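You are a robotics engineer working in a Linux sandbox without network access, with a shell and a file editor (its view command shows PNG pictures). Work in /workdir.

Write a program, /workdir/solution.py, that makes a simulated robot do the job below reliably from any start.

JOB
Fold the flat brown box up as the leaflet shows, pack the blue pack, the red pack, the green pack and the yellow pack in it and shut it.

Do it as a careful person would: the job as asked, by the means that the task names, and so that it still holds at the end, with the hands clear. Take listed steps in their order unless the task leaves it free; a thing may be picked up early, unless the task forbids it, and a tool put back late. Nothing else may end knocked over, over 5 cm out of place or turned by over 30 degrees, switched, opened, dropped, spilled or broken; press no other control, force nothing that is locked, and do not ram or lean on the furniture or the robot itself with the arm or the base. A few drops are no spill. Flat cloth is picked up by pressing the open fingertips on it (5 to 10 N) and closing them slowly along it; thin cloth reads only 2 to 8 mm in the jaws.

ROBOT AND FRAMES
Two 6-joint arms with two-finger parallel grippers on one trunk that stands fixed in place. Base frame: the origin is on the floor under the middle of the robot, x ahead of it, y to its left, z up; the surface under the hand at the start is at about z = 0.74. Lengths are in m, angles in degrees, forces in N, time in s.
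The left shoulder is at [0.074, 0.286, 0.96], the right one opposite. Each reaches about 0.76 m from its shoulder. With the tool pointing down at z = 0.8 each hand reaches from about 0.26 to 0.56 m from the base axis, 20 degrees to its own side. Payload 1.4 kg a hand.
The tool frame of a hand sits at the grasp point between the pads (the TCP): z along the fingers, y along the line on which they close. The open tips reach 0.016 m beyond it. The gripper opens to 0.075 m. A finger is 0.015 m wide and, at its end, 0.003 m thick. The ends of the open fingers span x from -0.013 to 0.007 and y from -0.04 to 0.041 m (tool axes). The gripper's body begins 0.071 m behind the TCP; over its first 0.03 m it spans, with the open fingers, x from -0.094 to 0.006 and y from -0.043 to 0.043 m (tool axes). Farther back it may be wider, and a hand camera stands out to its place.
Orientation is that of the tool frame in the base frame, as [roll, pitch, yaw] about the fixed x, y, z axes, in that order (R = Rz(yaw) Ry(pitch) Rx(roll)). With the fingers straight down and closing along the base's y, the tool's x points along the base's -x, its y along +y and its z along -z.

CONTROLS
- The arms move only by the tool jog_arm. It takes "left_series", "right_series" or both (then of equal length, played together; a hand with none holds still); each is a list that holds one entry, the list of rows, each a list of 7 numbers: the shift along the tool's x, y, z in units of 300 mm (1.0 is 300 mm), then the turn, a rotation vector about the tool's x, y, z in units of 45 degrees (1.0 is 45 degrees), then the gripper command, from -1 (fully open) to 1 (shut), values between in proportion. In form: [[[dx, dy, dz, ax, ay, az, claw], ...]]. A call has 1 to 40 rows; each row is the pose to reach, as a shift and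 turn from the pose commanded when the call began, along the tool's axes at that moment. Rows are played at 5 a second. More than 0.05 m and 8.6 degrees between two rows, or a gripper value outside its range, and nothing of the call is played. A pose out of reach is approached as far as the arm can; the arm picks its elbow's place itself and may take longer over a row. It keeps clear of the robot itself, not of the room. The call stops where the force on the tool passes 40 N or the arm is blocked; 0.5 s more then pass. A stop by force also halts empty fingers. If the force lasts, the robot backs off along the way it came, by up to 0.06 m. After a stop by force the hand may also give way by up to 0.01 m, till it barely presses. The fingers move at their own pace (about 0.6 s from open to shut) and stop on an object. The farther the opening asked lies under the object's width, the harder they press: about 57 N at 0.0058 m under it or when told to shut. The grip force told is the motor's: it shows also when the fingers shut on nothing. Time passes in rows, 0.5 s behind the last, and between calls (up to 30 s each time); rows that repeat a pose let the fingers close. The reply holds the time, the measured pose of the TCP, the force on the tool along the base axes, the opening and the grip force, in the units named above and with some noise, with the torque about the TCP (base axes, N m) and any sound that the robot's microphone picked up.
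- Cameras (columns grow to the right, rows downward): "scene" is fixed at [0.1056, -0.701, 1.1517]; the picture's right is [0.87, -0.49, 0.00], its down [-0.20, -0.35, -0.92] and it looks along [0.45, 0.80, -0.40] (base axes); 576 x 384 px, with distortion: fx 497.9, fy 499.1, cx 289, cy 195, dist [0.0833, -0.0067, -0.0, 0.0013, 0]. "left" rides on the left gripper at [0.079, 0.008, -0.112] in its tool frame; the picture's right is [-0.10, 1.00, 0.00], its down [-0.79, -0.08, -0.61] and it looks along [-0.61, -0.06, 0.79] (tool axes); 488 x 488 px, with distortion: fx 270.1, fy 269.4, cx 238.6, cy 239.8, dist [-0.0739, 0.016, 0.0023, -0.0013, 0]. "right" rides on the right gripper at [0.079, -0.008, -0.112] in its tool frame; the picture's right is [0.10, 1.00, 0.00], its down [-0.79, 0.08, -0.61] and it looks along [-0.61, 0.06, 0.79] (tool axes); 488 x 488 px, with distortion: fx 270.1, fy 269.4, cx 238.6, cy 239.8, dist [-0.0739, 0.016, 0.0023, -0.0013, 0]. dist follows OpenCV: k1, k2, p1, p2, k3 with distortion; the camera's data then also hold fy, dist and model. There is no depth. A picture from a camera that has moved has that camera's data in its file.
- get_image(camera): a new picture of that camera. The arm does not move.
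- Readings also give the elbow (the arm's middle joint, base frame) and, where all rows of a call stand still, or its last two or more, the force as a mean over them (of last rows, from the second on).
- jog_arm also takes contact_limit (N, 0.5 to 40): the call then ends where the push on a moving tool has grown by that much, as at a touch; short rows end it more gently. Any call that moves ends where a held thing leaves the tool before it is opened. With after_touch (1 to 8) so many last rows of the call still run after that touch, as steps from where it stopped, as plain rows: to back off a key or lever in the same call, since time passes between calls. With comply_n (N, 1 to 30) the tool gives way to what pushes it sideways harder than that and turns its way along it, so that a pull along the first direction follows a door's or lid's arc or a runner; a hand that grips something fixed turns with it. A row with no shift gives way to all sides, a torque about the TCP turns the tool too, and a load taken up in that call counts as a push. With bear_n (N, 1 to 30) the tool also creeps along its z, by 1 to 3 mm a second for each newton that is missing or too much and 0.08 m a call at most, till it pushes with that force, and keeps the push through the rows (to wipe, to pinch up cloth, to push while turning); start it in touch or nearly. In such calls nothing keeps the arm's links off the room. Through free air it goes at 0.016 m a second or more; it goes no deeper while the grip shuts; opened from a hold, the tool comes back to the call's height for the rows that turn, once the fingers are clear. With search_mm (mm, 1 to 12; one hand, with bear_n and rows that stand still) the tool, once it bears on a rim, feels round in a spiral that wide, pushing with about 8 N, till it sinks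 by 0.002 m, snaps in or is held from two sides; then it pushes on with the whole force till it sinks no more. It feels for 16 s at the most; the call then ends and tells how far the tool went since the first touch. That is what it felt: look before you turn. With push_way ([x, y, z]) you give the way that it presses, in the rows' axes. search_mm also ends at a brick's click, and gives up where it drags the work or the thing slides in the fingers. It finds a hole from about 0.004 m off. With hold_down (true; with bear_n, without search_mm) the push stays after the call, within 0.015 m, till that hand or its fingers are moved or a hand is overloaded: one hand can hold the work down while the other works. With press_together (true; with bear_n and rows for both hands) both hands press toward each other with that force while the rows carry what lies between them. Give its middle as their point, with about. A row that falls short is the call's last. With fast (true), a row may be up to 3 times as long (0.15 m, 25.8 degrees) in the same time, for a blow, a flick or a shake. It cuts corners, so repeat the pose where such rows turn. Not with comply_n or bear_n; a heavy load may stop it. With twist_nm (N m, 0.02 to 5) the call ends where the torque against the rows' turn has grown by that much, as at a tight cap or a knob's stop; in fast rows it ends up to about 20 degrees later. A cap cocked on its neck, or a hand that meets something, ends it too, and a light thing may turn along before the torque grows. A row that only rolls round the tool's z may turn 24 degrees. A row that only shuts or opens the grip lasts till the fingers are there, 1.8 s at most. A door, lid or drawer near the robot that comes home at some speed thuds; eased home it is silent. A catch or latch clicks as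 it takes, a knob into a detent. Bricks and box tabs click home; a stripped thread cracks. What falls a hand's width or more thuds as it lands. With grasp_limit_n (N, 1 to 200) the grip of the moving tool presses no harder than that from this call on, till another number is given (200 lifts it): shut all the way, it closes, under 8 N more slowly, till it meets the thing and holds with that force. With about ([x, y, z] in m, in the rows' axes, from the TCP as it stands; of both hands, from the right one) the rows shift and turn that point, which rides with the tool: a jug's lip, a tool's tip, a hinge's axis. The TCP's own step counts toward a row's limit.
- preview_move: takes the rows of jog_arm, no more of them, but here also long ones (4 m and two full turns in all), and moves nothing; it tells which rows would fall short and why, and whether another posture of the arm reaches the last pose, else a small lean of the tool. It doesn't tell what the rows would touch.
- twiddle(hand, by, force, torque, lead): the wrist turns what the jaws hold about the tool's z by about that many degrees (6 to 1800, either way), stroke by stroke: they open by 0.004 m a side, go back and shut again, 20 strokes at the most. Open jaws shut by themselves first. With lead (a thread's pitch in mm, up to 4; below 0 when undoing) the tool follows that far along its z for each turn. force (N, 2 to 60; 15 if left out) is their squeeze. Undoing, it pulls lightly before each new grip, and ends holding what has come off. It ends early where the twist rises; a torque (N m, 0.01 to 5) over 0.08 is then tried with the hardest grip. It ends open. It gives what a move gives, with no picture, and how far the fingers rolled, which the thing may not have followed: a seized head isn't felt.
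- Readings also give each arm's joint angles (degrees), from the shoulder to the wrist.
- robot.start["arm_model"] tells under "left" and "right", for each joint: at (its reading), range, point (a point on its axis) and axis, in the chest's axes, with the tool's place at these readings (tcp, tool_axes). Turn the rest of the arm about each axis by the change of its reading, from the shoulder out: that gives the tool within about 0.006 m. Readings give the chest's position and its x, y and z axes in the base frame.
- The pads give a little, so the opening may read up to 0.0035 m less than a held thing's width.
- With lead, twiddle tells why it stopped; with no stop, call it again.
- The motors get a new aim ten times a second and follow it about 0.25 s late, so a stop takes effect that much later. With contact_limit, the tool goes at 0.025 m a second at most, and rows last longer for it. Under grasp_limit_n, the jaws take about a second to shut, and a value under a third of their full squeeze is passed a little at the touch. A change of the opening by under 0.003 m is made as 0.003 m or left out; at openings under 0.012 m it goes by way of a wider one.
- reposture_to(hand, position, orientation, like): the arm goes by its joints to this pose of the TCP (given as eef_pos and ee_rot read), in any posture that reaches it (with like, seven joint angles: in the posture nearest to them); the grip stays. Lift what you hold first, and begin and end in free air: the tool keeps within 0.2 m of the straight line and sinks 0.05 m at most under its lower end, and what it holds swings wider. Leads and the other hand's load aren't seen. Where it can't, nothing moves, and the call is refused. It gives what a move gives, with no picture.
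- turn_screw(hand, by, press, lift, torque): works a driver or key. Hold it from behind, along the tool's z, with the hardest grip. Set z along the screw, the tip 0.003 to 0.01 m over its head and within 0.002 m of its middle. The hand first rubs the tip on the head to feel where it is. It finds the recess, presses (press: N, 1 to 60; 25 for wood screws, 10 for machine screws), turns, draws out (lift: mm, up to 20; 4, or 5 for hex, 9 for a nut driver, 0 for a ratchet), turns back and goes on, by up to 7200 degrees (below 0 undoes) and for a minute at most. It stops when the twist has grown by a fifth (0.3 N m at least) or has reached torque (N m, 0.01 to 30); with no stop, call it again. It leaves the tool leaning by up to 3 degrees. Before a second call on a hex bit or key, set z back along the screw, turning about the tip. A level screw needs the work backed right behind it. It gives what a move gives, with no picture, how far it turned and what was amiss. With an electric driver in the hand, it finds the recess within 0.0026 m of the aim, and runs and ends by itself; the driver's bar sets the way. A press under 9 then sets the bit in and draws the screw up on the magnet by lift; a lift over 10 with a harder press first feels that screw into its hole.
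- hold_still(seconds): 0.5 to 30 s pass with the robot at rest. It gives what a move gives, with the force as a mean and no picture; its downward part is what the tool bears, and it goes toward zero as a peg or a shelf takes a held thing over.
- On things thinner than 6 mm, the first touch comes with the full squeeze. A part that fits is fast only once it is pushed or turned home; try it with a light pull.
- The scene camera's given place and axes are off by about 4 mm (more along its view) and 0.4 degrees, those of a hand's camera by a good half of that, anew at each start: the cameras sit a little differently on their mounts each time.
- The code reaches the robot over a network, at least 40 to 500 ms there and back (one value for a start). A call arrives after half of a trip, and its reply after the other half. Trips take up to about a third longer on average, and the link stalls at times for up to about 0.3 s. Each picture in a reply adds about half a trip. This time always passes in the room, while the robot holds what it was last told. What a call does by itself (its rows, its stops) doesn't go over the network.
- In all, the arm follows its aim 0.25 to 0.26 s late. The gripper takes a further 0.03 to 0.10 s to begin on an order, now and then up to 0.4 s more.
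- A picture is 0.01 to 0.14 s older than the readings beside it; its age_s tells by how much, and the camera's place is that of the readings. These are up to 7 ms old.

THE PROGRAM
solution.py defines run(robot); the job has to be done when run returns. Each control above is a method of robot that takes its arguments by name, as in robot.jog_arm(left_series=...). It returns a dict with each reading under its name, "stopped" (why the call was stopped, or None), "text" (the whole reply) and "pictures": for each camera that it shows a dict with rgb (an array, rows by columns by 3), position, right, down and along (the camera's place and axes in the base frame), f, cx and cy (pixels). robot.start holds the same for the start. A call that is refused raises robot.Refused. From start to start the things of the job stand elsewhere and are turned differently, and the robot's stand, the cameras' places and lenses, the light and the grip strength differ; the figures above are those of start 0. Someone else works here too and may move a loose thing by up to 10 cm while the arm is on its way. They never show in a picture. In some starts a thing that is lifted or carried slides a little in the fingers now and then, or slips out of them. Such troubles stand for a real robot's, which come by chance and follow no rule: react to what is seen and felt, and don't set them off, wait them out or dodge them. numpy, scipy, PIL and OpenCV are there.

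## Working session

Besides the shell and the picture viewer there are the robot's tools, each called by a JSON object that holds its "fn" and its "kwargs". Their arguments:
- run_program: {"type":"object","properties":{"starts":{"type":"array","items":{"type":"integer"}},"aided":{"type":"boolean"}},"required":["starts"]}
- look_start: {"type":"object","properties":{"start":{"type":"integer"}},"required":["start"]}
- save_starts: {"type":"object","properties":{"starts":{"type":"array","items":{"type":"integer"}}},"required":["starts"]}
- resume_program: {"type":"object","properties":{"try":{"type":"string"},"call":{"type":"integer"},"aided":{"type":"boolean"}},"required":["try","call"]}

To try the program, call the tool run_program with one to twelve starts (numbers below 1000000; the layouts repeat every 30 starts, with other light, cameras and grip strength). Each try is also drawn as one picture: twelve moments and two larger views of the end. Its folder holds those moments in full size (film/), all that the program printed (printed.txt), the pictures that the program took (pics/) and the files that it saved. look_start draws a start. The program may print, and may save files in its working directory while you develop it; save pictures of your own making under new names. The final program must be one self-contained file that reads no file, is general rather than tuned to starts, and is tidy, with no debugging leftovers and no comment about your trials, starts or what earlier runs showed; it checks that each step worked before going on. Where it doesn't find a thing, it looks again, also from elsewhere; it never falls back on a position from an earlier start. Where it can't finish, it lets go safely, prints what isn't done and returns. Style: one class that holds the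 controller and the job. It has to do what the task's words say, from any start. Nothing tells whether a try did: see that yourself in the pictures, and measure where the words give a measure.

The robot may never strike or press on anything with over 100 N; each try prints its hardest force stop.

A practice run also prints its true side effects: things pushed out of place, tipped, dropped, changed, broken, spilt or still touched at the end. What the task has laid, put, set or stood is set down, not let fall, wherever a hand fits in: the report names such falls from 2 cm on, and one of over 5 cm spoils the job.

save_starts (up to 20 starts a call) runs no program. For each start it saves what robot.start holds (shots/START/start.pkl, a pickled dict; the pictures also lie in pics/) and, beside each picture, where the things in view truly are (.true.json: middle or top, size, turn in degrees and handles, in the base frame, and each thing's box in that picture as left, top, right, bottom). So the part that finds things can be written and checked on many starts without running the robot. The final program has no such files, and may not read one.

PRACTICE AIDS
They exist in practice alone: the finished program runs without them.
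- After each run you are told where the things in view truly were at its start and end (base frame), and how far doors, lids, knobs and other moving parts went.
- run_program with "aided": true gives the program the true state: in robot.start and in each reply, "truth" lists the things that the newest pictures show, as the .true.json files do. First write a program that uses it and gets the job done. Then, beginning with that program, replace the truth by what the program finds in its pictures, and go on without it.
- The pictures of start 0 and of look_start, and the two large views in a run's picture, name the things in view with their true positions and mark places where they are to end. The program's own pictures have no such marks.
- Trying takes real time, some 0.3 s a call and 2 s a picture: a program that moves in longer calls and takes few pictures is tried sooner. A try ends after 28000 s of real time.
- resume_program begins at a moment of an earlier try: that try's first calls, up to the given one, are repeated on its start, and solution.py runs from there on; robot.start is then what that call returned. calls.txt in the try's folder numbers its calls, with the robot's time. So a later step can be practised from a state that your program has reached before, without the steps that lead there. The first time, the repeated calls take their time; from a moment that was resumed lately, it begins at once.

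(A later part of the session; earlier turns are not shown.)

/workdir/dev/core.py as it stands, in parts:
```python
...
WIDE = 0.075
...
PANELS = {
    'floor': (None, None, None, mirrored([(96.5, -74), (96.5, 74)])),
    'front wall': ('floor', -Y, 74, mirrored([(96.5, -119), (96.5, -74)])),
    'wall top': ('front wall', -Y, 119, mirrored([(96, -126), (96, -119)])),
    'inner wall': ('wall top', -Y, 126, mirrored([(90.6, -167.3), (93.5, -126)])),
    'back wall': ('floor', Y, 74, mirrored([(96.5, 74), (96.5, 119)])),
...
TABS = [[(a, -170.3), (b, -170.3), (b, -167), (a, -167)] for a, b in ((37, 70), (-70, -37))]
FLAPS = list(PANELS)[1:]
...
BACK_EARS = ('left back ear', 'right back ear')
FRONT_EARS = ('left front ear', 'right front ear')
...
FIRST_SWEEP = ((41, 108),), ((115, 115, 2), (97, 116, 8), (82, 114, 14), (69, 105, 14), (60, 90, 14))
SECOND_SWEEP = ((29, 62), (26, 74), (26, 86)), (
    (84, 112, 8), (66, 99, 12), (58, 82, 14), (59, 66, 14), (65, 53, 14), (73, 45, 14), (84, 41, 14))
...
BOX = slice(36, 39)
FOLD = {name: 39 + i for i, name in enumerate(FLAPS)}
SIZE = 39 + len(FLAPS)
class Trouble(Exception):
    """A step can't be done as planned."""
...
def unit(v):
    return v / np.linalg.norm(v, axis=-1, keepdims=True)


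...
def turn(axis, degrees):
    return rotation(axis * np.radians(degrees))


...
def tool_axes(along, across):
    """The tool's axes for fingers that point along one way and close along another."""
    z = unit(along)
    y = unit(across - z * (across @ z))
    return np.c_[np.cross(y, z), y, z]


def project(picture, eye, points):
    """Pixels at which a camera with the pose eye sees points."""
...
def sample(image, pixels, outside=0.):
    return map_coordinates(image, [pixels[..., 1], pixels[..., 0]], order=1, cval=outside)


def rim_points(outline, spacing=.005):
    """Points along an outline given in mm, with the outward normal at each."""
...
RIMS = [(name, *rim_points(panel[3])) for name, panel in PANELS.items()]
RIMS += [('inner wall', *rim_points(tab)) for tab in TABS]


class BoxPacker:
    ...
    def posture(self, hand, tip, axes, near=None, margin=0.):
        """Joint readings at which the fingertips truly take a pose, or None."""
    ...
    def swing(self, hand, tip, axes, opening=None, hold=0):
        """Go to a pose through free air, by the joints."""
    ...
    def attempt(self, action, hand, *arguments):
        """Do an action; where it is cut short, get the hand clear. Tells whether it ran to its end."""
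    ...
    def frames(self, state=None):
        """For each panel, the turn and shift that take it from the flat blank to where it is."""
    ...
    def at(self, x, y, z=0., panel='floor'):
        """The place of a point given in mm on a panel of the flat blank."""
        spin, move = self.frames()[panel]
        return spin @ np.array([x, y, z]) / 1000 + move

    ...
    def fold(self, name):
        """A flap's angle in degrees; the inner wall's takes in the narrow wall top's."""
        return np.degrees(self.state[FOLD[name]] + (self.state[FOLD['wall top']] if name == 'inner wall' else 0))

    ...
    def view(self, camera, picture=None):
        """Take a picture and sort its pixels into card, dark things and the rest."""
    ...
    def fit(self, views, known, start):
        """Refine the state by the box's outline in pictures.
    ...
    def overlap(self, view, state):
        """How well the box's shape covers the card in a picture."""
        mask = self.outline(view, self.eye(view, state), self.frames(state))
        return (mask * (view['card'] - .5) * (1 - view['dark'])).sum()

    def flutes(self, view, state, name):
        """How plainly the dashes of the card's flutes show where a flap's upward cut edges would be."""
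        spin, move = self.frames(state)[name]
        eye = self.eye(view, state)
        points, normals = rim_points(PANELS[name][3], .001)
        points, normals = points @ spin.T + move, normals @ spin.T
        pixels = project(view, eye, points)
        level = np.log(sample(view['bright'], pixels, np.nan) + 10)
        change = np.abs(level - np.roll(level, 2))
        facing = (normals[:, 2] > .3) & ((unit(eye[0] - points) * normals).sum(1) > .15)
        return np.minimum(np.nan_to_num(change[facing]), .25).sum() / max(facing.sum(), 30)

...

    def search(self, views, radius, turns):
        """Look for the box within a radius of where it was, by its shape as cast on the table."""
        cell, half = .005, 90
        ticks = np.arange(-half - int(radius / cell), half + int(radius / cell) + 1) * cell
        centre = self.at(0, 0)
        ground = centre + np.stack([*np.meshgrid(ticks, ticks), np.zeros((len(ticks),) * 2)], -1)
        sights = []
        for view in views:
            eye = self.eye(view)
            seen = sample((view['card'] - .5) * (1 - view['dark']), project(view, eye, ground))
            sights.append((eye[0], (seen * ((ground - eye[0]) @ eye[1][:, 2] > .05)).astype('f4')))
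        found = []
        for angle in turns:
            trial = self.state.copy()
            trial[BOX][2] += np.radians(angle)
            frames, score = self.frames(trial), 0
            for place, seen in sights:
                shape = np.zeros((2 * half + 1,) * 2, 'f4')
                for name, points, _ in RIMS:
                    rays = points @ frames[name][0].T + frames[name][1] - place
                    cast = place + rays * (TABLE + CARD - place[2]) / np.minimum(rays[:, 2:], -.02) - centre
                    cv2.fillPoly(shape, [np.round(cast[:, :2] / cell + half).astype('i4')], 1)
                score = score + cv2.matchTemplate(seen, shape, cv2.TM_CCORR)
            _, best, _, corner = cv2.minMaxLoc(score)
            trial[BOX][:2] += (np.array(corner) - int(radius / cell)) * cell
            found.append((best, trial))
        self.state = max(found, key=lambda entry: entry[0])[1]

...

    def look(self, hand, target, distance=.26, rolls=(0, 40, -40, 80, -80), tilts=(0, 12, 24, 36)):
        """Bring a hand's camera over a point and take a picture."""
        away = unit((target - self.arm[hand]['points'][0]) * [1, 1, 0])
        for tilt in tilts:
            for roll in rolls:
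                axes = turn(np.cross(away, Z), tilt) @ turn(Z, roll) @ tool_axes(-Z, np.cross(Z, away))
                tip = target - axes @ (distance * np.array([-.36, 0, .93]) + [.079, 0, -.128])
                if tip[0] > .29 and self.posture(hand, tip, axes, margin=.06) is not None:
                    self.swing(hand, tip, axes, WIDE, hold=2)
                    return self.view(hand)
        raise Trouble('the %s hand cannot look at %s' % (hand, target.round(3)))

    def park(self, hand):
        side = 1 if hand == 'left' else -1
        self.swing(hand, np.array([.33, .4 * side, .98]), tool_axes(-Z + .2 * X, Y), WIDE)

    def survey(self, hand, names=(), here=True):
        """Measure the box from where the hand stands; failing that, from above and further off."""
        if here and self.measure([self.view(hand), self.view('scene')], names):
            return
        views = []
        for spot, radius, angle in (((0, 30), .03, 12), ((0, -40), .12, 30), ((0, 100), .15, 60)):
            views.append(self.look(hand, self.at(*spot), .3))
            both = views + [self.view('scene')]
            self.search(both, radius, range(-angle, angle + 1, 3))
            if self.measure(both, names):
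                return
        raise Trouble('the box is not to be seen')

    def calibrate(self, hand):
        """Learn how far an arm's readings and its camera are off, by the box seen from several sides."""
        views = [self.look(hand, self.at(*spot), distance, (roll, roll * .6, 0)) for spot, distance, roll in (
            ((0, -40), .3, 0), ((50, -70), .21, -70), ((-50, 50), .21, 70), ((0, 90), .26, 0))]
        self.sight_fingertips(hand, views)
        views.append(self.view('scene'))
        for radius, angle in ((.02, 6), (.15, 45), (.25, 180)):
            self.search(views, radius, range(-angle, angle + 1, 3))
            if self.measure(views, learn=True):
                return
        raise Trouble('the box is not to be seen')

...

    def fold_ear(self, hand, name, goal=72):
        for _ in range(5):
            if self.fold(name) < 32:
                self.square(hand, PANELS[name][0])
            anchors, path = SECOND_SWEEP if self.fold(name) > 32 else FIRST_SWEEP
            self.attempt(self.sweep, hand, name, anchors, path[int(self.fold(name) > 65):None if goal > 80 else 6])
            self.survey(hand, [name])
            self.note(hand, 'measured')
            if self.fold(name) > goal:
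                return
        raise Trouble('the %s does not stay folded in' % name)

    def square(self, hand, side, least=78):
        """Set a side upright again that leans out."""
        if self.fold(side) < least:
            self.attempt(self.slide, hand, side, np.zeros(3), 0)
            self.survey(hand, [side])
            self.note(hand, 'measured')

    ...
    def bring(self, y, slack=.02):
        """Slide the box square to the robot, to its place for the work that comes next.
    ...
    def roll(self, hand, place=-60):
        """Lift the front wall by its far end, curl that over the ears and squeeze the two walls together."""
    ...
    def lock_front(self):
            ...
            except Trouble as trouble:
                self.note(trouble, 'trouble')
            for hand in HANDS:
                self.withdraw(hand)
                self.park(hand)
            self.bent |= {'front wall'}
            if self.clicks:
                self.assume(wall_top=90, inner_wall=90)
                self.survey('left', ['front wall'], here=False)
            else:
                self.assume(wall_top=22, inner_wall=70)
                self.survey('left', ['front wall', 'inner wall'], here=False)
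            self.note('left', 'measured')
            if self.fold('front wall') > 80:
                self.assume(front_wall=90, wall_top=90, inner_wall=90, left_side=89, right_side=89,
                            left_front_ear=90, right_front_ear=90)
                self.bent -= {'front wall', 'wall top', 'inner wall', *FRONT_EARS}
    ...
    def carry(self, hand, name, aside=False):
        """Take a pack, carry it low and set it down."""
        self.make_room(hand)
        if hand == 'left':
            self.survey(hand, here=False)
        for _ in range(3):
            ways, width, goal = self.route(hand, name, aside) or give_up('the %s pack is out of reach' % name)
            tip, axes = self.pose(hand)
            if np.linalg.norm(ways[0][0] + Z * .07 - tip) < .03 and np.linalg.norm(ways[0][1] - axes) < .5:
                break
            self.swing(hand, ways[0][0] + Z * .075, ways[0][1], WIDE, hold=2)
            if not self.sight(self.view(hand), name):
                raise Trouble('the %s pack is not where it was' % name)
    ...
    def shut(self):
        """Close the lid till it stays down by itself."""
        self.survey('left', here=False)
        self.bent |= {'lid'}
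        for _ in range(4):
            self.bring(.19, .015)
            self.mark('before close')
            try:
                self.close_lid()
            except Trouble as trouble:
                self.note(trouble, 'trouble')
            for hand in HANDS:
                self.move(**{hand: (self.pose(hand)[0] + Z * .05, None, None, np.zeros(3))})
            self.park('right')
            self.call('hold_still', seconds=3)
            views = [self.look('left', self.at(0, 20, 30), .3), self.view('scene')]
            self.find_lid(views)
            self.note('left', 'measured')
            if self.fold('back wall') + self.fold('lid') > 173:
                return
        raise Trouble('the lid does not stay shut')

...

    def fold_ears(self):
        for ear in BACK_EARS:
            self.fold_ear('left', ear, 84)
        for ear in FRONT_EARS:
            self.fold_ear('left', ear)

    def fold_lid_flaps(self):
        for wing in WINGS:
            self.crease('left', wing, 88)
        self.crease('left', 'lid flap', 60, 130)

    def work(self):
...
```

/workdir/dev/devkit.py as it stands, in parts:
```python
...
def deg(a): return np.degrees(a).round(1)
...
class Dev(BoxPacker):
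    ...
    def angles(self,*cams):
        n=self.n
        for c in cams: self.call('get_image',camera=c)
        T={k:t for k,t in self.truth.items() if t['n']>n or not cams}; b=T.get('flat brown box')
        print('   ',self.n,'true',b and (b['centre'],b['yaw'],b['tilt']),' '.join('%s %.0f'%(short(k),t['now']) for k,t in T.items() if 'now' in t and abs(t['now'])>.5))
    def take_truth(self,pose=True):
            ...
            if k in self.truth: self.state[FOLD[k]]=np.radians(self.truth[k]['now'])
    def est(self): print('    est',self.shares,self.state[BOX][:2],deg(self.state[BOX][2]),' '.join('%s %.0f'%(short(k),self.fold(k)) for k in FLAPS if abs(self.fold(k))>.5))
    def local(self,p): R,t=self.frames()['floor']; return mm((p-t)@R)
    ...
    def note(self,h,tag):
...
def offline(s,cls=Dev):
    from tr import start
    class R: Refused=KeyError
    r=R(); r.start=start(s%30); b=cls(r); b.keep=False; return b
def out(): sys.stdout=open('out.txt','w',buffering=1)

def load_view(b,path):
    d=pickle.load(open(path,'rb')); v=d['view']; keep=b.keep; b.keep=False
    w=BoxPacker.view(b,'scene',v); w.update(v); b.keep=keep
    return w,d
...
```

View /workdir/v/a.png

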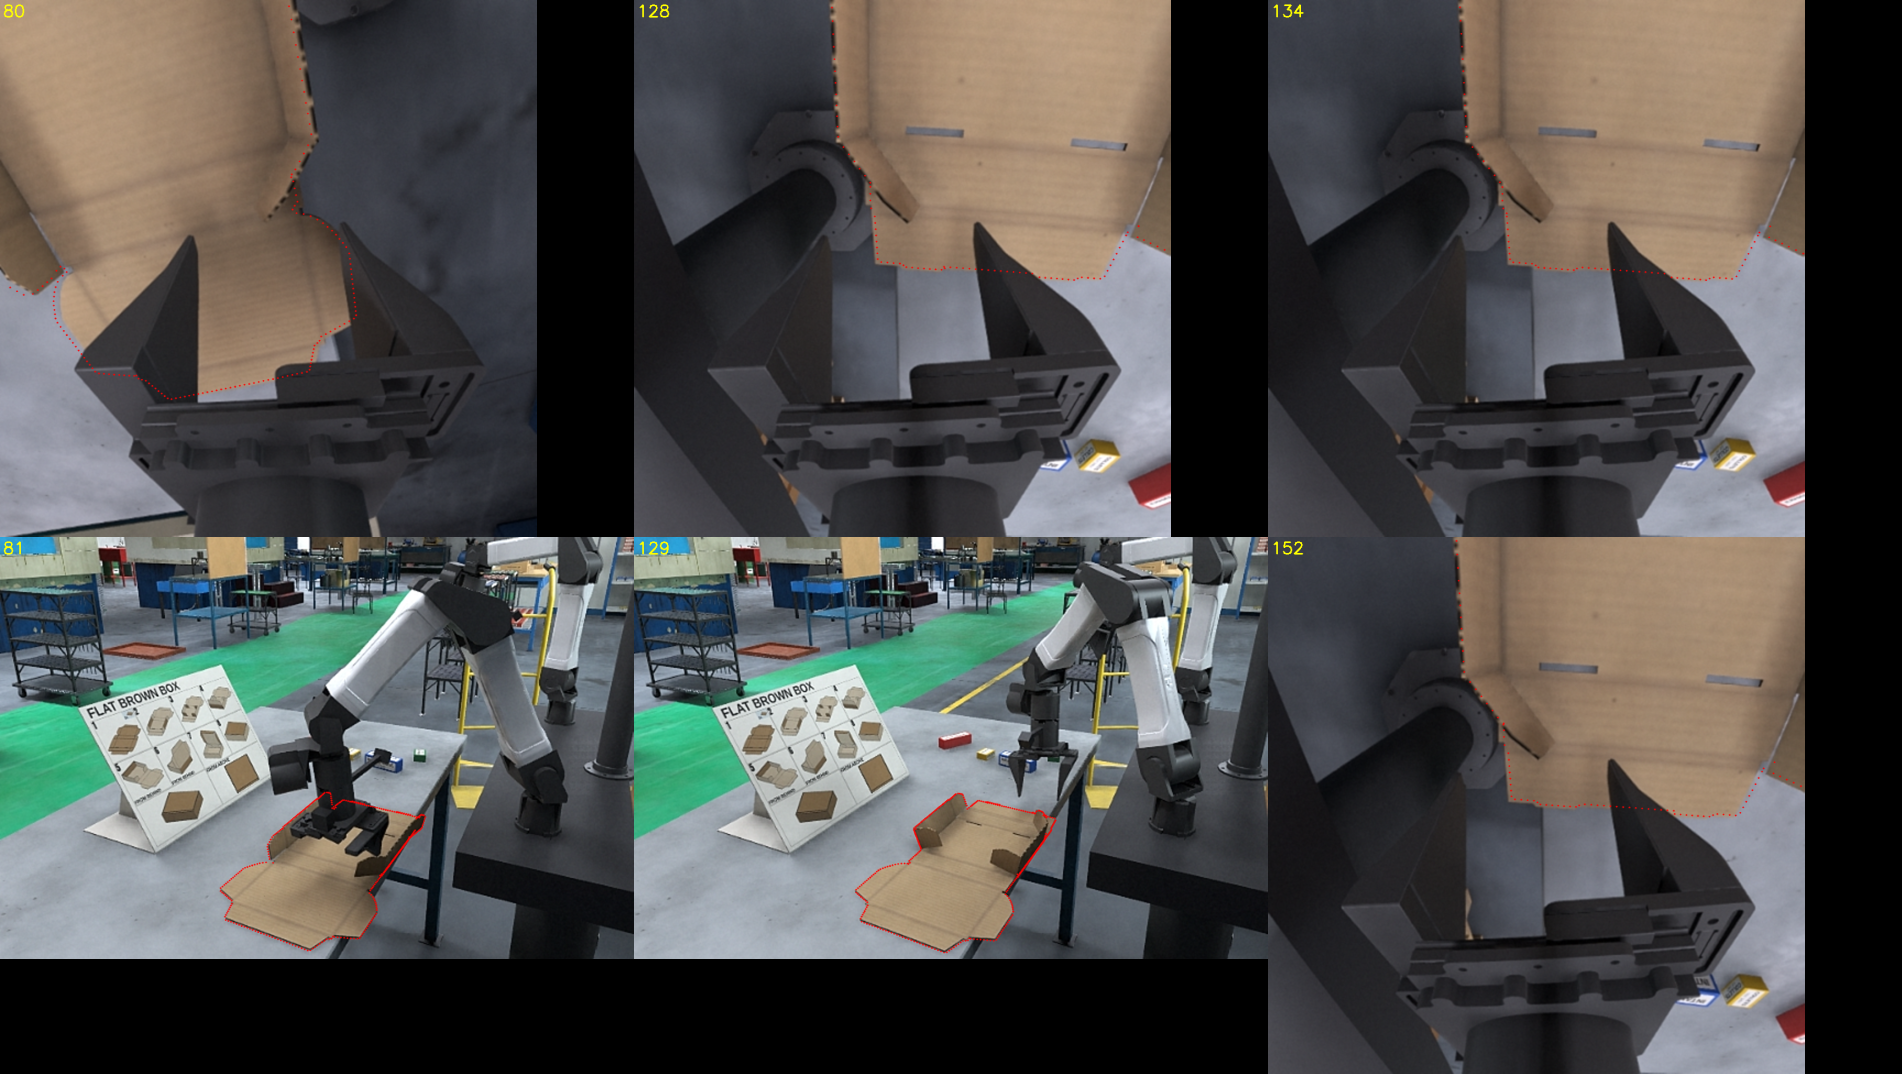

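```bash
cd /workdir && cat > dev/ed.py <<'E'
class Ed:
    def __init__(s,p='/workdir/dev/core.py'): s.p=p; s.s=open(p).read()
    def __enter__(s): return s
    def __exit__(s,*a):
        if a[0] is None: open(s.p,'w').write(s.s)
    def rep(s,a,b,n=1):
        c=s.s.count(a); assert c>=1 and (n==0 or c==n),(c,a); s.s=s.s.replace(a,b)
    def between(s,a,b,new):
        i=s.s.index(a); j=s.s.index(b,i+1); s.s=s.s[:i]+new+s.s[j:]
E
cat > s <<'E'
#!/bin/bash
# short summary of the last N runs
cd /workdir; for d in $(ls -d runs/${1:-$(ls runs | tail -1 | cut -c1-3)}*); do echo "## $d"; grep -E "${2:-DONE|TROUBLE|Stopped|call }" $d/out.txt | sed -e 's/  */ /g' | cut -c1-${3:-150}; tail -4 $d/printed.txt; done
E
chmod +x s; cd dev; python3 - <<'E'
from ed import Ed
with Ed() as e:
    e.between("    def flutes(self","    def search(self",'''    def flutes(self, view, eye, state, name):
        """How plainly the dashes of the card's flutes show where a flap's upward cut edges would be."""
        spin, move = self.frames(state)[name]
        points, normals = FINE_RIMS[name]
        points, normals = points @ spin.T + move, normals @ spin.T
        level = np.log(sample(view['bright'], project(view, eye, points), np.nan) + 10)
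        change = np.abs(level - np.roll(level, 3))
        facing = (normals[:, 2] > .3) & ((unit(eye[0] - points) * normals).sum(1) > .15)
        return np.minimum(np.nan_to_num(change[facing]), .3).sum() / max(facing.sum(), 30)

    def measure_ear(self, view, name):
        """Find the angles of an ear and of its side by their cut edges, as seen from above."""
        side, eye, trial, scores = PANELS[name][0], self.eye(view), self.state.copy(), []
        for lean in np.radians(np.arange(55, 101, 1.5)):
            trial[FOLD[side]] = lean
            plain = self.flutes(view, eye, trial, side)
            for angle in np.radians(np.arange(-15, 120, 2)):
                trial[FOLD[name]] = angle
                scores.append((plain + self.flutes(view, eye, trial, name), lean, angle))
        _, self.state[FOLD[side]], self.state[FOLD[name]] = max(scores)

    def measure(self, views, names=(), learn=False):
        """Find the box and the angles of the named flaps anew. Tells whether the pictures agree.

        With learn, they also correct what is known of the cameras and the arms.
        """
        ears, names = [name for name in names if 'ear' in name], [name for name in names if 'ear' not in name]
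        spread = np.zeros(SIZE)
        spread[BOX] = .01, .01, .08
        for name in FLAPS:
            spread[FOLD[name]] = np.radians(10 if name in names else 3 if name in self.bent else 0)
        known, before = np.diag(spread ** 2), self.state.copy()
        if learn:
            known[:BOX.start, :BOX.start] = self.doubt
        found = before
        for _ in range(2):
            for name in names:
                trials = np.tile(found, (27, 1))
                trials[:, FOLD[name]] = np.radians(np.arange(-10, 125, 5))
                found = max(trials, key=lambda trial: sum(self.overlap(view, trial) for view in views))
                self.state[FOLD[name]] = found[FOLD[name]]
            shares, found, after = self.fit(views, known, found)
        self.note(shares, 'shares')
        good = np.median([share for share, view in zip(shares, views) if view['camera'] != 'scene']) > .5
        self.state = found if good else before
        if good and learn:
            self.doubt = after[:BOX.start, :BOX.start]
        for name in ears * bool(good):
            self.measure_ear(views[0], name)
        return good

''')
    e.rep("RIMS += [('inner wall', *rim_points(tab)) for tab in TABS]\n","RIMS += [('inner wall', *rim_points(tab)) for tab in TABS]\nFINE_RIMS = {name: rim_points(panel[3], .001) for name, panel in PANELS.items()}\n")
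    e.between("        for tilt in tilts:\n","    def park(",'''        for nearer, tilt, roll in product((0, .05, .1, .15), (0, 12, 24, 36), rolls):
            axes = turn(np.cross(away, Z), tilt) @ turn(Z, roll) @ tool_axes(-Z, np.cross(Z, away))
            tip = target - away * nearer - axes @ (distance * np.array([-.36, 0, .93]) + [.079, 0, -.128])
            if (tip[0] > .29 or tip[0] > .24 and abs(tip[1]) > .2) and self.posture(hand, tip, axes, margin=.06) is not None:
                self.swing(hand, tip, axes, WIDE, hold=2)
                return self.view(hand)
        raise Trouble('the %s hand cannot look at %s' % (hand, target.round(3)))

''')
    e.rep(", tilts=(0, 12, 24, 36)):","):")
    e.between("    def survey(self","    def calibrate(",'''    def survey(self, hand, names=(), spot=None, distance=.3):
        """Measure the box from where the hand stands, or from above a spot; failing that, from further off."""
        views = [self.view(hand) if spot is None else self.look(hand, self.at(*spot), distance)]
        if self.measure(views + [self.view('scene')], names):
            return
        for spot, radius, angle in (((0, 30), .03, 12), ((0, -40), .12, 30), ((0, 100), .15, 60)):
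            views.insert(0, self.look(hand, self.at(*spot), .3))
            both = views + [self.view('scene')]
            self.search(both, radius, range(-angle, angle + 1, 3))
            if self.measure(both, names):
                return
        raise Trouble('the box is not to be seen')

''')
    e.rep("self.survey(hand, here=False)","self.survey(hand, spot=(0, 30))")
    e.rep("self.survey('left', here=False)","self.survey('left', spot=(0, 30))")
    e.rep(", here=False)",", (0, 30))",0)
    e.between("    def fold_ear(","    def square(",'''    def fold_ear(self, hand, name, goal=72):
        end, outward = PANELS[name][1], PANELS[PANELS[name][0]][1]
        for _ in range(6):
            if self.fold(name) < 32:
                self.square(hand, PANELS[name][0])
            anchors, path = SECOND_SWEEP if self.fold(name) > 32 else FIRST_SWEEP
            self.attempt(self.sweep, hand, name, anchors, path[int(self.fold(name) > 65):None if goal > 80 else 6])
            self.survey(hand, [name], outward * 70 + end * 65 + Z * 40, .21)
            self.note(hand, 'measured')
            if self.fold(name) > goal:
                return
        raise Trouble('the %s does not stay folded in' % name)

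''')
    e.between("    def fold_ears(","    def fold_lid_flaps(",'''    def fold_ears(self):
        for ear in BACK_EARS + FRONT_EARS:
            self.bring(.3)
            self.fold_ear('left', ear, 83 if ear in BACK_EARS else 72)

''')
with Ed('/workdir/dev/devkit.py') as e:
    e.rep("self.state[BOX][:2],deg(self.state[BOX][2])","self.state[BOX][:2].round(3),round((deg(self.state[BOX][2])+180)%360-180)")
    e.rep("print('   ',self.n,'true',b and (b['centre'],b['yaw'],b['tilt'])","print('   ',self.n,'true',b and '%.3f %.3f %.0f %s'%(*b['centre'][:2],b['yaw'],b['tilt'] or '')")
    e.rep("abs(t['now'])>.5","abs(t['now'])>4"); e.rep("abs(self.fold(k))>.5","abs(self.fold(k))>4")
E
cd ..; cat > solution.py <<'E'
import sys; sys.path.insert(0,'/workdir/dev')
from devkit import *
def run(robot):
    out(); b=Dev(robot); b.spy=False
    b.work(); b.angles('left','scene')
E
python3 -c "
import sys; sys.path.insert(0,'dev'); from devkit import *
b=offline(3); v,d=load_view(b,'runs/065_start3/view_128_left.pkl'); b.state=d['state']; t=time.time(); b.measure_ear(v,'left front ear'); print(time.time()-t); b.est()"
```

```text
0.964942216873169
    est None [0.386 0.3  ] -3 LS 76 LFE 41 LBE 92 RS 68 RBE 85
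```

{"fn": "run_program", "kwargs": {"starts": [3,22], "aided": true}}

```text
start 3: the program ran to its end; ended at 551 s after 227 calls; force stops 3, the hardest at 63 N; side effects: none; picture: runs/066_start3/film.png
truly, at the start (base frame, m): flat brown box middle [0.463, 0.147, 0.741], turned -2.0 degrees; blue pack middle [0.45, -0.101, 0.755], turned 168.0 degrees; flat brown box inside top [0.463, 0.149, 0.743], turned -2.0 degrees; red pack middle [0.664, -0.182, 0.754], turned 59.0 degrees; green pack middle [0.379, -0.196, 0.75], turned -75.0 degrees; yellow pack middle [0.549, -0.13, 0.749], turned -102.0 degrees; flat brown box left front ear middle [0.342, 0.051, 0.741], turned to -0.0 degrees (shut 90.0, open 0.0); flat brown box left side middle [0.344, 0.15, 0.741], turned to 0.0 degrees (shut 90.0, open 0.0); flat brown box inner wall middle [0.459, -0.001, 0.741], turned to 0.0 degrees (shut 90.0, open 0.0); flat brown box wall top middle [0.46, 0.025, 0.741], turned to -0.0 degrees (shut 90.0, open 0.0); flat brown box left back ear middle [0.347, 0.246, 0.741], turned to 0.0 degrees (shut 90.0, open 0.0); flat brown box front wall middle [0.461, 0.05, 0.741], turned to -0.0 degrees (shut 90.0, open 0.0); flat brown box back wall middle [0.466, 0.244, 0.741], turned to -0.0 degrees (shut 90.0, open 0.0); flat brown box right front ear middle [0.58, 0.045, 0.741], turned to -0.0 degrees (shut 90.0, open 0.0); flat brown box left lid wing middle [0.359, 0.341, 0.741], turned to 0.0 degrees (shut 90.0, open 0.0); flat brown box right side middle [0.582, 0.144, 0.741], turned to 0.0 degrees (shut 90.0, open 0.0)
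truly, at the end (base frame, m): flat brown box middle [0.432, 0.199, 0.742], turned -1.0 degrees; blue pack middle [0.45, -0.101, 0.755], turned 168.0 degrees; flat brown box inside top [0.432, 0.201, 0.743], turned -1.0 degrees; red pack middle [0.664, -0.182, 0.754], turned 59.0 degrees; green pack middle [0.379, -0.196, 0.75], turned -75.0 degrees; yellow pack middle [0.549, -0.13, 0.749], turned -102.0 degrees; flat brown box left lid wing middle [0.325, 0.392, 0.742], turned to 0.1 degrees (shut 90.0, open 0.0); flat brown box left back ear middle [0.358, 0.277, 0.766], turned to 76.5 degrees (shut 90.0, open 0.0); flat brown box lid middle [0.434, 0.387, 0.742], turned to -0.0 degrees (shut 90.0, open 0.0); flat brown box lid flap middle [0.435, 0.474, 0.742], turned to 0.1 degrees (shut 90.0, open 0.0); flat brown box back wall middle [0.433, 0.296, 0.742], turned to -0.0 degrees (shut 90.0, open 0.0); flat brown box left side middle [0.333, 0.2, 0.764], turned to 83.9 degrees (shut 90.0, open 0.0); flat brown box right back ear middle [0.509, 0.266, 0.769], turned to 95.4 degrees (shut 90.0, open 0.0); flat brown box right lid wing middle [0.543, 0.389, 0.742], turned to 0.8 degrees (shut 90.0, open 0.0); flat brown box left front ear middle [0.36, 0.123, 0.767], turned to 78.1 degrees (shut 90.0, open 0.0); flat brown box right side middle [0.533, 0.198, 0.764], turned to 78.4 degrees (shut 90.0, open 0.0)
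truly, parts that move: flat brown box left front ear turns from 90 (shut) to 0 (open) degrees: -0 at the start, -25.9 to 140.8 on the way, 78.1 at the end; flat brown box left side turns from 90 (shut) to 0 (open) degrees: 0 at the start, 0 to 145.5 on the way, 83.9 at the end; flat brown box inner wall turns from 90 (shut) to 0 (open) degrees: 0 at the start, 0 to 40.5 on the way, 17.3 at the end; flat brown box wall top turns from 90 (shut) to 0 (open) degrees: -0 at the start, -0 to 14 on the way, 6.6 at the end; flat brown box left back ear turns from 90 (shut) to 0 (open) degrees: 0 at the start, -25.9 to 160.7 on the way, 76.5 at the end; flat brown box front wall turns from 90 (shut) to 0 (open) degrees: -0 at the start, -0.1 to 0.8 on the way, 0.7 at the end; flat brown box back wall turns from 90 (shut) to 0 (open) degrees: -0 at the start, -0.1 to 5.2 on the way, -0 at the end; flat brown box right front ear turns from 90 (shut) to 0 (open) degrees: -0 at the start, -4.9 to 130.8 on the way, 72.1 at the end

start 22: the program ran to its end; ended at 557 s after 234 calls; force stops 1, the hardest at 41 N; side effects: none; picture: runs/066_start22/film.png
truly, at the start (base frame, m): flat brown box middle [0.453, 0.222, 0.741], turned -10.0 degrees; blue pack middle [0.416, -0.017, 0.755], turned -114.0 degrees; flat brown box inside top [0.453, 0.224, 0.743], turned -10.0 degrees; red pack middle [0.445, -0.123, 0.754], turned -6.0 degrees; green pack middle [0.553, -0.019, 0.75], turned -137.0 degrees; yellow pack middle [0.619, -0.138, 0.749], turned 158.0 degrees; flat brown box left side middle [0.336, 0.242, 0.741], turned to 0.0 degrees (shut 90.0, open 0.0); flat brown box left front ear middle [0.319, 0.144, 0.741], turned to -0.0 degrees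 (shut 90.0, open 0.0); flat brown box left back ear middle [0.352, 0.337, 0.741], turned to 0.0 degrees (shut 90.0, open 0.0); flat brown box front wall middle [0.437, 0.127, 0.741], turned to -0.0 degrees (shut 90.0, open 0.0); flat brown box wall top middle [0.433, 0.101, 0.741], turned to -0.0 degrees (shut 90.0, open 0.0); flat brown box back wall middle [0.469, 0.317, 0.741], turned to -0.0 degrees (shut 90.0, open 0.0); flat brown box inner wall middle [0.428, 0.076, 0.741], turned to 0.0 degrees (shut 90.0, open 0.0); flat brown box left lid wing middle [0.378, 0.429, 0.741], turned to 0.0 degrees (shut 90.0, open 0.0); flat brown box lid middle [0.485, 0.408, 0.741], turned to 0.0 degrees (shut 90.0, open 0.0); flat brown box right side middle [0.571, 0.202, 0.741], turned to 0.0 degrees (shut 90.0, open 0.0)
truly, at the end (base frame, m): flat brown box middle [0.419, 0.185, 0.742], turned 3.0 degrees; blue pack middle [0.433, -0.264, 0.755], turned -145.0 degrees; flat brown box inside top [0.419, 0.187, 0.743], turned 3.0 degrees; red pack middle [0.445, -0.123, 0.754], turned -6.0 degrees; green pack middle [0.576, -0.259, 0.75], turned -137.0 degrees; yellow pack middle [0.619, -0.138, 0.749], turned 158.0 degrees; flat brown box left lid wing middle [0.3, 0.37, 0.742], turned to 0.1 degrees (shut 90.0, open 0.0); flat brown box left back ear middle [0.34, 0.26, 0.766], turned to 71.0 degrees (shut 90.0, open 0.0); flat brown box lid middle [0.409, 0.373, 0.741], turned to 0.0 degrees (shut 90.0, open 0.0); flat brown box lid flap middle [0.404, 0.46, 0.741], turned to -0.0 degrees (shut 90.0, open 0.0); flat brown box back wall middle [0.414, 0.282, 0.741], turned to -0.0 degrees (shut 90.0, open 0.0); flat brown box right back ear middle [0.49, 0.261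, 0.767], turned to 86.5 degrees (shut 90.0, open 0.0); flat brown box left side middle [0.32, 0.18, 0.764], turned to 83.8 degrees (shut 90.0, open 0.0); flat brown box right lid wing middle [0.518, 0.382, 0.742], turned to 0.1 degrees (shut 90.0, open 0.0); flat brown box right side middle [0.519, 0.19, 0.764], turned to 81.6 degrees (shut 90.0, open 0.0); flat brown box left front ear middle [0.352, 0.107, 0.767], turned to 82.3 degrees (shut 90.0, open 0.0)
truly, parts that move: flat brown box left side turns from 90 (shut) to 0 (open) degrees: 0 at the start, 0 to 147 on the way, 83.8 at the end; flat brown box left front ear turns from 90 (shut) to 0 (open) degrees: -0 at the start, -24.2 to 138.8 on the way, 82.3 at the end; flat brown box left back ear turns from 90 (shut) to 0 (open) degrees: 0 at the start, -24.5 to 157.4 on the way, 71 at the end; flat brown box front wall turns from 90 (shut) to 0 (open) degrees: -0 at the start, -0.1 to 91.3 on the way, 51.2 at the end; flat brown box wall top turns from 90 (shut) to 0 (open) degrees: -0 at the start, -0 to 22.4 on the way, 10 at the end; flat brown box back wall turns from 90 (shut) to 0 (open) degrees: -0 at the start, -0.3 to 0.3 on the way, -0 at the end; flat brown box inner wall turns from 90 (shut) to 0 (open) degrees: 0 at the start, 0 to 132.4 on the way, 78.8 at the end; flat brown box left lid wing turns from 90 (shut) to 0 (open) degrees: 0 at the start, 0 to 0.1 on the way, 0.1 at the end
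```

```bash
cd /workdir; ./s
```

```text
## runs/066_start22
MARK 20 DONE find the box t 29.6
MARK 70 DONE fold the sides up t 149.9
MARK 149 DONE fold the ears in t 371.5
MARK 175 DONE clear the table t 429.4
 call 218 None ['left hand out of reach, approached as far as the arm can: row 13 (row 13: the arm would meet the other arm; short by 0.006 m and 1.0 
 TROUBLE 218 a move was cut short: out of reach
 call 228 stopped in row 8 (left hand): the force on the tool passed its limit at 41 N (the readings are from after the stop); the commanded pose is n
 TROUBLE 228 a move was cut short: stopped in row 8 (left hand): the force on the tool passed its limit at 41 N (the readings are from after the stop)
 call 229 None ['stops so far: 1, the hardest at 41 N']
 call 230 None ['left hand out of reach, approached as far as the arm can: row 1 (row 1: joint 4 at its end (1 is at the shoulder); short by 0.015 m a
Stopped, as a move was cut short: out of reach. Not done: lock the front wall, fold the wings and the flap, raise the back wall, pack the blue pack, p
 call 231 None ['stops so far: 1, the hardest at 41 N']
 call 232 None ['stops so far: 1, the hardest at 41 N']
## runs/066_start3
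MARK 20 DONE find the box t 36.1
 call 23 stopped in row 19 (left hand): the force on the tool passed its limit at 40 N (the readings are from after the stop); the commanded pose is n
 TROUBLE 23 a move was cut short: stopped in row 19 (left hand): the force on the tool passed its limit at 40 N (the readings are from after the stop)
 call 24 None ['stops so far: 1, the hardest at 40 N']
 call 27 None ['stops so far: 1, the hardest at 40 N']
 call 28 None ['stops so far: 1, the hardest at 40 N']
 call 29 None ['stops so far: 1, the hardest at 40 N']
 call 32 None ['stops so far: 1, the hardest at 40 N']
 call 33 None ['stops so far: 1, the hardest at 40 N']
 call 34 None ['stops so far: 1, the hardest at 40 N']
 call 37 None ['stops so far: 1, the hardest at 40 N']
 call 38 None ['stops so far: 1, the hardest at 40 N']
 call 39 None ['stops so far: 1, the hardest at 40 N']
 call 42 None ['stops so far: 1, the hardest at 40 N']
 call 43 None ['stops so far: 1, the hardest at 40 N']
 call 44 None ['stops so far: 1, the hardest at 40 N']
 call 45 None ['stops so far: 1, the hardest at 40 N']
 call 48 None ['stops so far: 1, the hardest at 40 N']
 call 49 None ['stops so far: 1, the hardest at 40 N']
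 call 50 None ['stops so far: 1, the hardest at 40 N']
 call 51 None ['stops so far: 1, the hardest at 40 N']
 call 52 None ['stops so far: 1, the hardest at 40 N']
 call 55 None ['stops so far: 1, the hardest at 40 N']
 call 57 None ['stops so far: 1, the hardest at 40 N']
 call 59 None ['stops so far: 1, the hardest at 40 N']
 call 61 None ['stops so far: 1, the hardest at 40 N']
 call 64 None ['stops so far: 1, the hardest at 40 N']
 call 65 None ['stops so far: 1, the hardest at 40 N']
 call 66 None ['stops so far: 1, the hardest at 40 N']
 call 67 None ['stops so far: 1, the hardest at 40 N']
 call 70 None ['stops so far: 1, the hardest at 40 N']
 call 71 None ['stops so far: 1, the hardest at 40 N']
 call 72 None ['stops so far: 1, the hardest at 40 N']
 call 75 None ['stops so far: 1, the hardest at 40 N']
 call 76 stopped in row 14 (left hand): the force on the tool passed its limit at 63 N (the readings are from after the stop); the commanded pose is n
 TROUBLE 76 a move was cut short: stopped in row 14 (left hand): the force on the tool passed its limit at 63 N (the readings are from after the stop)
 call 77 None ['stops so far: 2, the hardest at 63 N']
 call 80 None ['stops so far: 2, the hardest at 63 N']
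 call 81 None ['stops so far: 2, the hardest at 63 N']
 call 82 None ['stops so far: 2, the hardest at 63 N']
 call 85 None ['stops so far: 2, the hardest at 63 N']
 call 86 None ['stops so far: 2, the hardest at 63 N']
 call 87 None ['stops so far: 2, the hardest at 63 N']
 call 90 None ['stops so far: 2, the hardest at 63 N']
 call 91 None ['stops so far: 2, the hardest at 63 N']
 call 92 None ['stops so far: 2, the hardest at 63 N']
 call 93 None ['stops so far: 2, the hardest at 63 N']
MARK 95 DONE fold the sides up t 220.9
 call 96 None ['stops so far: 2, the hardest at 63 N']
 call 97 None ['stops so far: 2, the hardest at 63 N']
 call 98 None ['stops so far: 2, the hardest at 63 N']
 call 99 None ['stops so far: 2, the hardest at 63 N']
 call 100 None ['stops so far: 2, the hardest at 63 N']
 call 103 None ['stops so far: 2, the hardest at 63 N']
 call 104 None ['stops so far: 2, the hardest at 63 N']
 call 105 None ['stops so far: 2, the hardest at 63 N']
 call 106 None ['stops so far: 2, the hardest at 63 N']
 call 107 None ['stops so far: 2, the hardest at 63 N']
 call 110 None ['stops so far: 2, the hardest at 63 N']
 call 111 None ['stops so far: 2, the hardest at 63 N']
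 call 112 None ['stops so far: 2, the hardest at 63 N']
 call 113 None ['stops so far: 2, the hardest at 63 N']
 call 114 None ['stops so far: 2, the hardest at 63 N']
 call 115 None ['stops so far: 2, the hardest at 63 N']
 call 118 None ['stops so far: 2, the hardest at 63 N']
 call 119 None ['stops so far: 2, the hardest at 63 N']
 call 120 None ['stops so far: 2, the hardest at 63 N']
 call 121 None ['stops so far: 2, the hardest at 63 N']
 call 122 None ['stops so far: 2, the hardest at 63 N']
 call 125 None ['stops so far: 2, the hardest at 63 N']
 call 126 None ['stops so far: 2, the hardest at 63 N']
 call 127 None ['stops so far: 2, the hardest at 63 N']
 call 128 None ['stops so far: 2, the hardest at 63 N']
 call 129 None ['stops so far: 2, the hardest at 63 N']
 call 130 None ['stops so far: 2, the hardest at 63 N']
 call 133 None ['stops so far: 2, the hardest at 63 N']
 call 134 None ['stops so far: 2, the hardest at 63 N']
 call 135 None ['stops so far: 2, the hardest at 63 N']
 call 136 None ['stops so far: 2, the hardest at 63 N']
 call 137 None ['stops so far: 2, the hardest at 63 N']
 call 140 None ['stops so far: 2, the hardest at 63 N']
 call 141 None ['stops so far: 2, the hardest at 63 N']
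 call 142 None ['stops so far: 2, the hardest at 63 N']
 call 143 None ['stops so far: 2, the hardest at 63 N']
 call 144 None ['stops so far: 2, the hardest at 63 N']
 call 147 None ['stops so far: 2, the hardest at 63 N']
 call 148 None ['stops so far: 2, the hardest at 63 N']
 call 149 None ['stops so far: 2, the hardest at 63 N']
 call 150 None ['stops so far: 2, the hardest at 63 N']
 call 151 None ['stops so far: 2, the hardest at 63 N']
 call 154 None ['stops so far: 2, the hardest at 63 N']
 call 155 None ['stops so far: 2, the hardest at 63 N']
 call 156 None ['stops so far: 2, the hardest at 63 N']
 call 157 None ['stops so far: 2, the hardest at 63 N']
 call 158 None ['stops so far: 2, the hardest at 63 N']
 call 161 None ['stops so far: 2, the hardest at 63 N']
 call 162 None ['stops so far: 2, the hardest at 63 N']
 call 163 None ['stops so far: 2, the hardest at 63 N']
 call 164 None ['stops so far: 2, the hardest at 63 N']
 call 165 None ['stops so far: 2, the hardest at 63 N']
 call 168 None ['stops so far: 2, the hardest at 63 N']
 call 169 None ['stops so far: 2, the hardest at 63 N']
 call 170 None ['stops so far: 2, the hardest at 63 N']
 call 171 None ['stops so far: 2, the hardest at 63 N']
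 call 172 None ['stops so far: 2, the hardest at 63 N']
MARK 174 DONE fold the ears in t 445.6
 call 175 None ['stops so far: 2, the hardest at 63 N']
 call 176 None ['stops so far: 2, the hardest at 63 N']
 call 178 None ['stops so far: 2, the hardest at 63 N']
 call 180 None ['stops so far: 2, the hardest at 63 N']
 call 181 None ['stops so far: 2, the hardest at 63 N']
 call 183 None ['stops so far: 2, the hardest at 63 N']
 call 184 None ['stops so far: 2, the hardest at 63 N']
 call 186 None ['stops so far: 2, the hardest at 63 N']
MARK 186 DONE clear the table t 468.9
 call 187 None ['stops so far: 2, the hardest at 63 N']
 call 188 None ['stops so far: 2, the hardest at 63 N']
 call 189 None ['stops so far: 2, the hardest at 63 N']
 call 190 None ['stops so far: 2, the hardest at 63 N']
 call 191 None ['stops so far: 2, the hardest at 63 N']
 call 194 None ['stops so far: 2, the hardest at 63 N']
 call 195 None ['stops so far: 2, the hardest at 63 N']
 call 196 None ['stops so far: 2, the hardest at 63 N']
 call 197 None ['stops so far: 2, the hardest at 63 N']
 call 198 None ['stops so far: 2, the hardest at 63 N']
 call 201 None ['stops so far: 2, the hardest at 63 N']
 call 202 None ['stops so far: 2, the hardest at 63 N']
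 call 203 None ['stops so far: 2, the hardest at 63 N']
 call 204 None ['stops so far: 2, the hardest at 63 N']
 call 207 None ['stops so far: 2, the hardest at 63 N']
 call 208 None ['stops so far: 2, the hardest at 63 N']
 call 209 None ['stops so far: 2, the hardest at 63 N']
 call 210 None ['stops so far: 2, the hardest at 63 N']
 call 211 None ['stops so far: 2, the hardest at 63 N']
 call 214 None ['stops so far: 2, the hardest at 63 N']
 call 215 None ['stops so far: 2, the hardest at 63 N']
 call 216 None ['stops so far: 2, the hardest at 63 N']
 call 217 None ['stops so far: 2, the hardest at 63 N']
 call 218 stopped in row 6 (right hand): the force on the tool passed its limit at 40 N (the readings are from after the stop); the commanded pose is 
 TROUBLE 218 a move was cut short: stopped in row 6 (right hand): the force on the tool passed its limit at 40 N (the readings are from after the stop
 call 219 None ['stops so far: 3, the hardest at 63 N']
 call 220 None ['stops so far: 3, the hardest at 63 N']
 call 221 None ['stops so far: 3, the hardest at 63 N']
 call 222 None ['stops so far: 3, the hardest at 63 N']
 call 223 None ['left hand out of reach, approached as far as the arm can: row 1 (row 1: joint 4 at its end (1 is at the shoulder); short by 0.02 m an
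Stopped, as a move was cut short: out of reach. Not done: lock the front wall, fold the wings and the flap, raise the back wall, pack the blue pack, p
 call 224 None ['stops so far: 3, the hardest at 63 N']
 call 225 None ['stops so far: 3, the hardest at 63 N']
```

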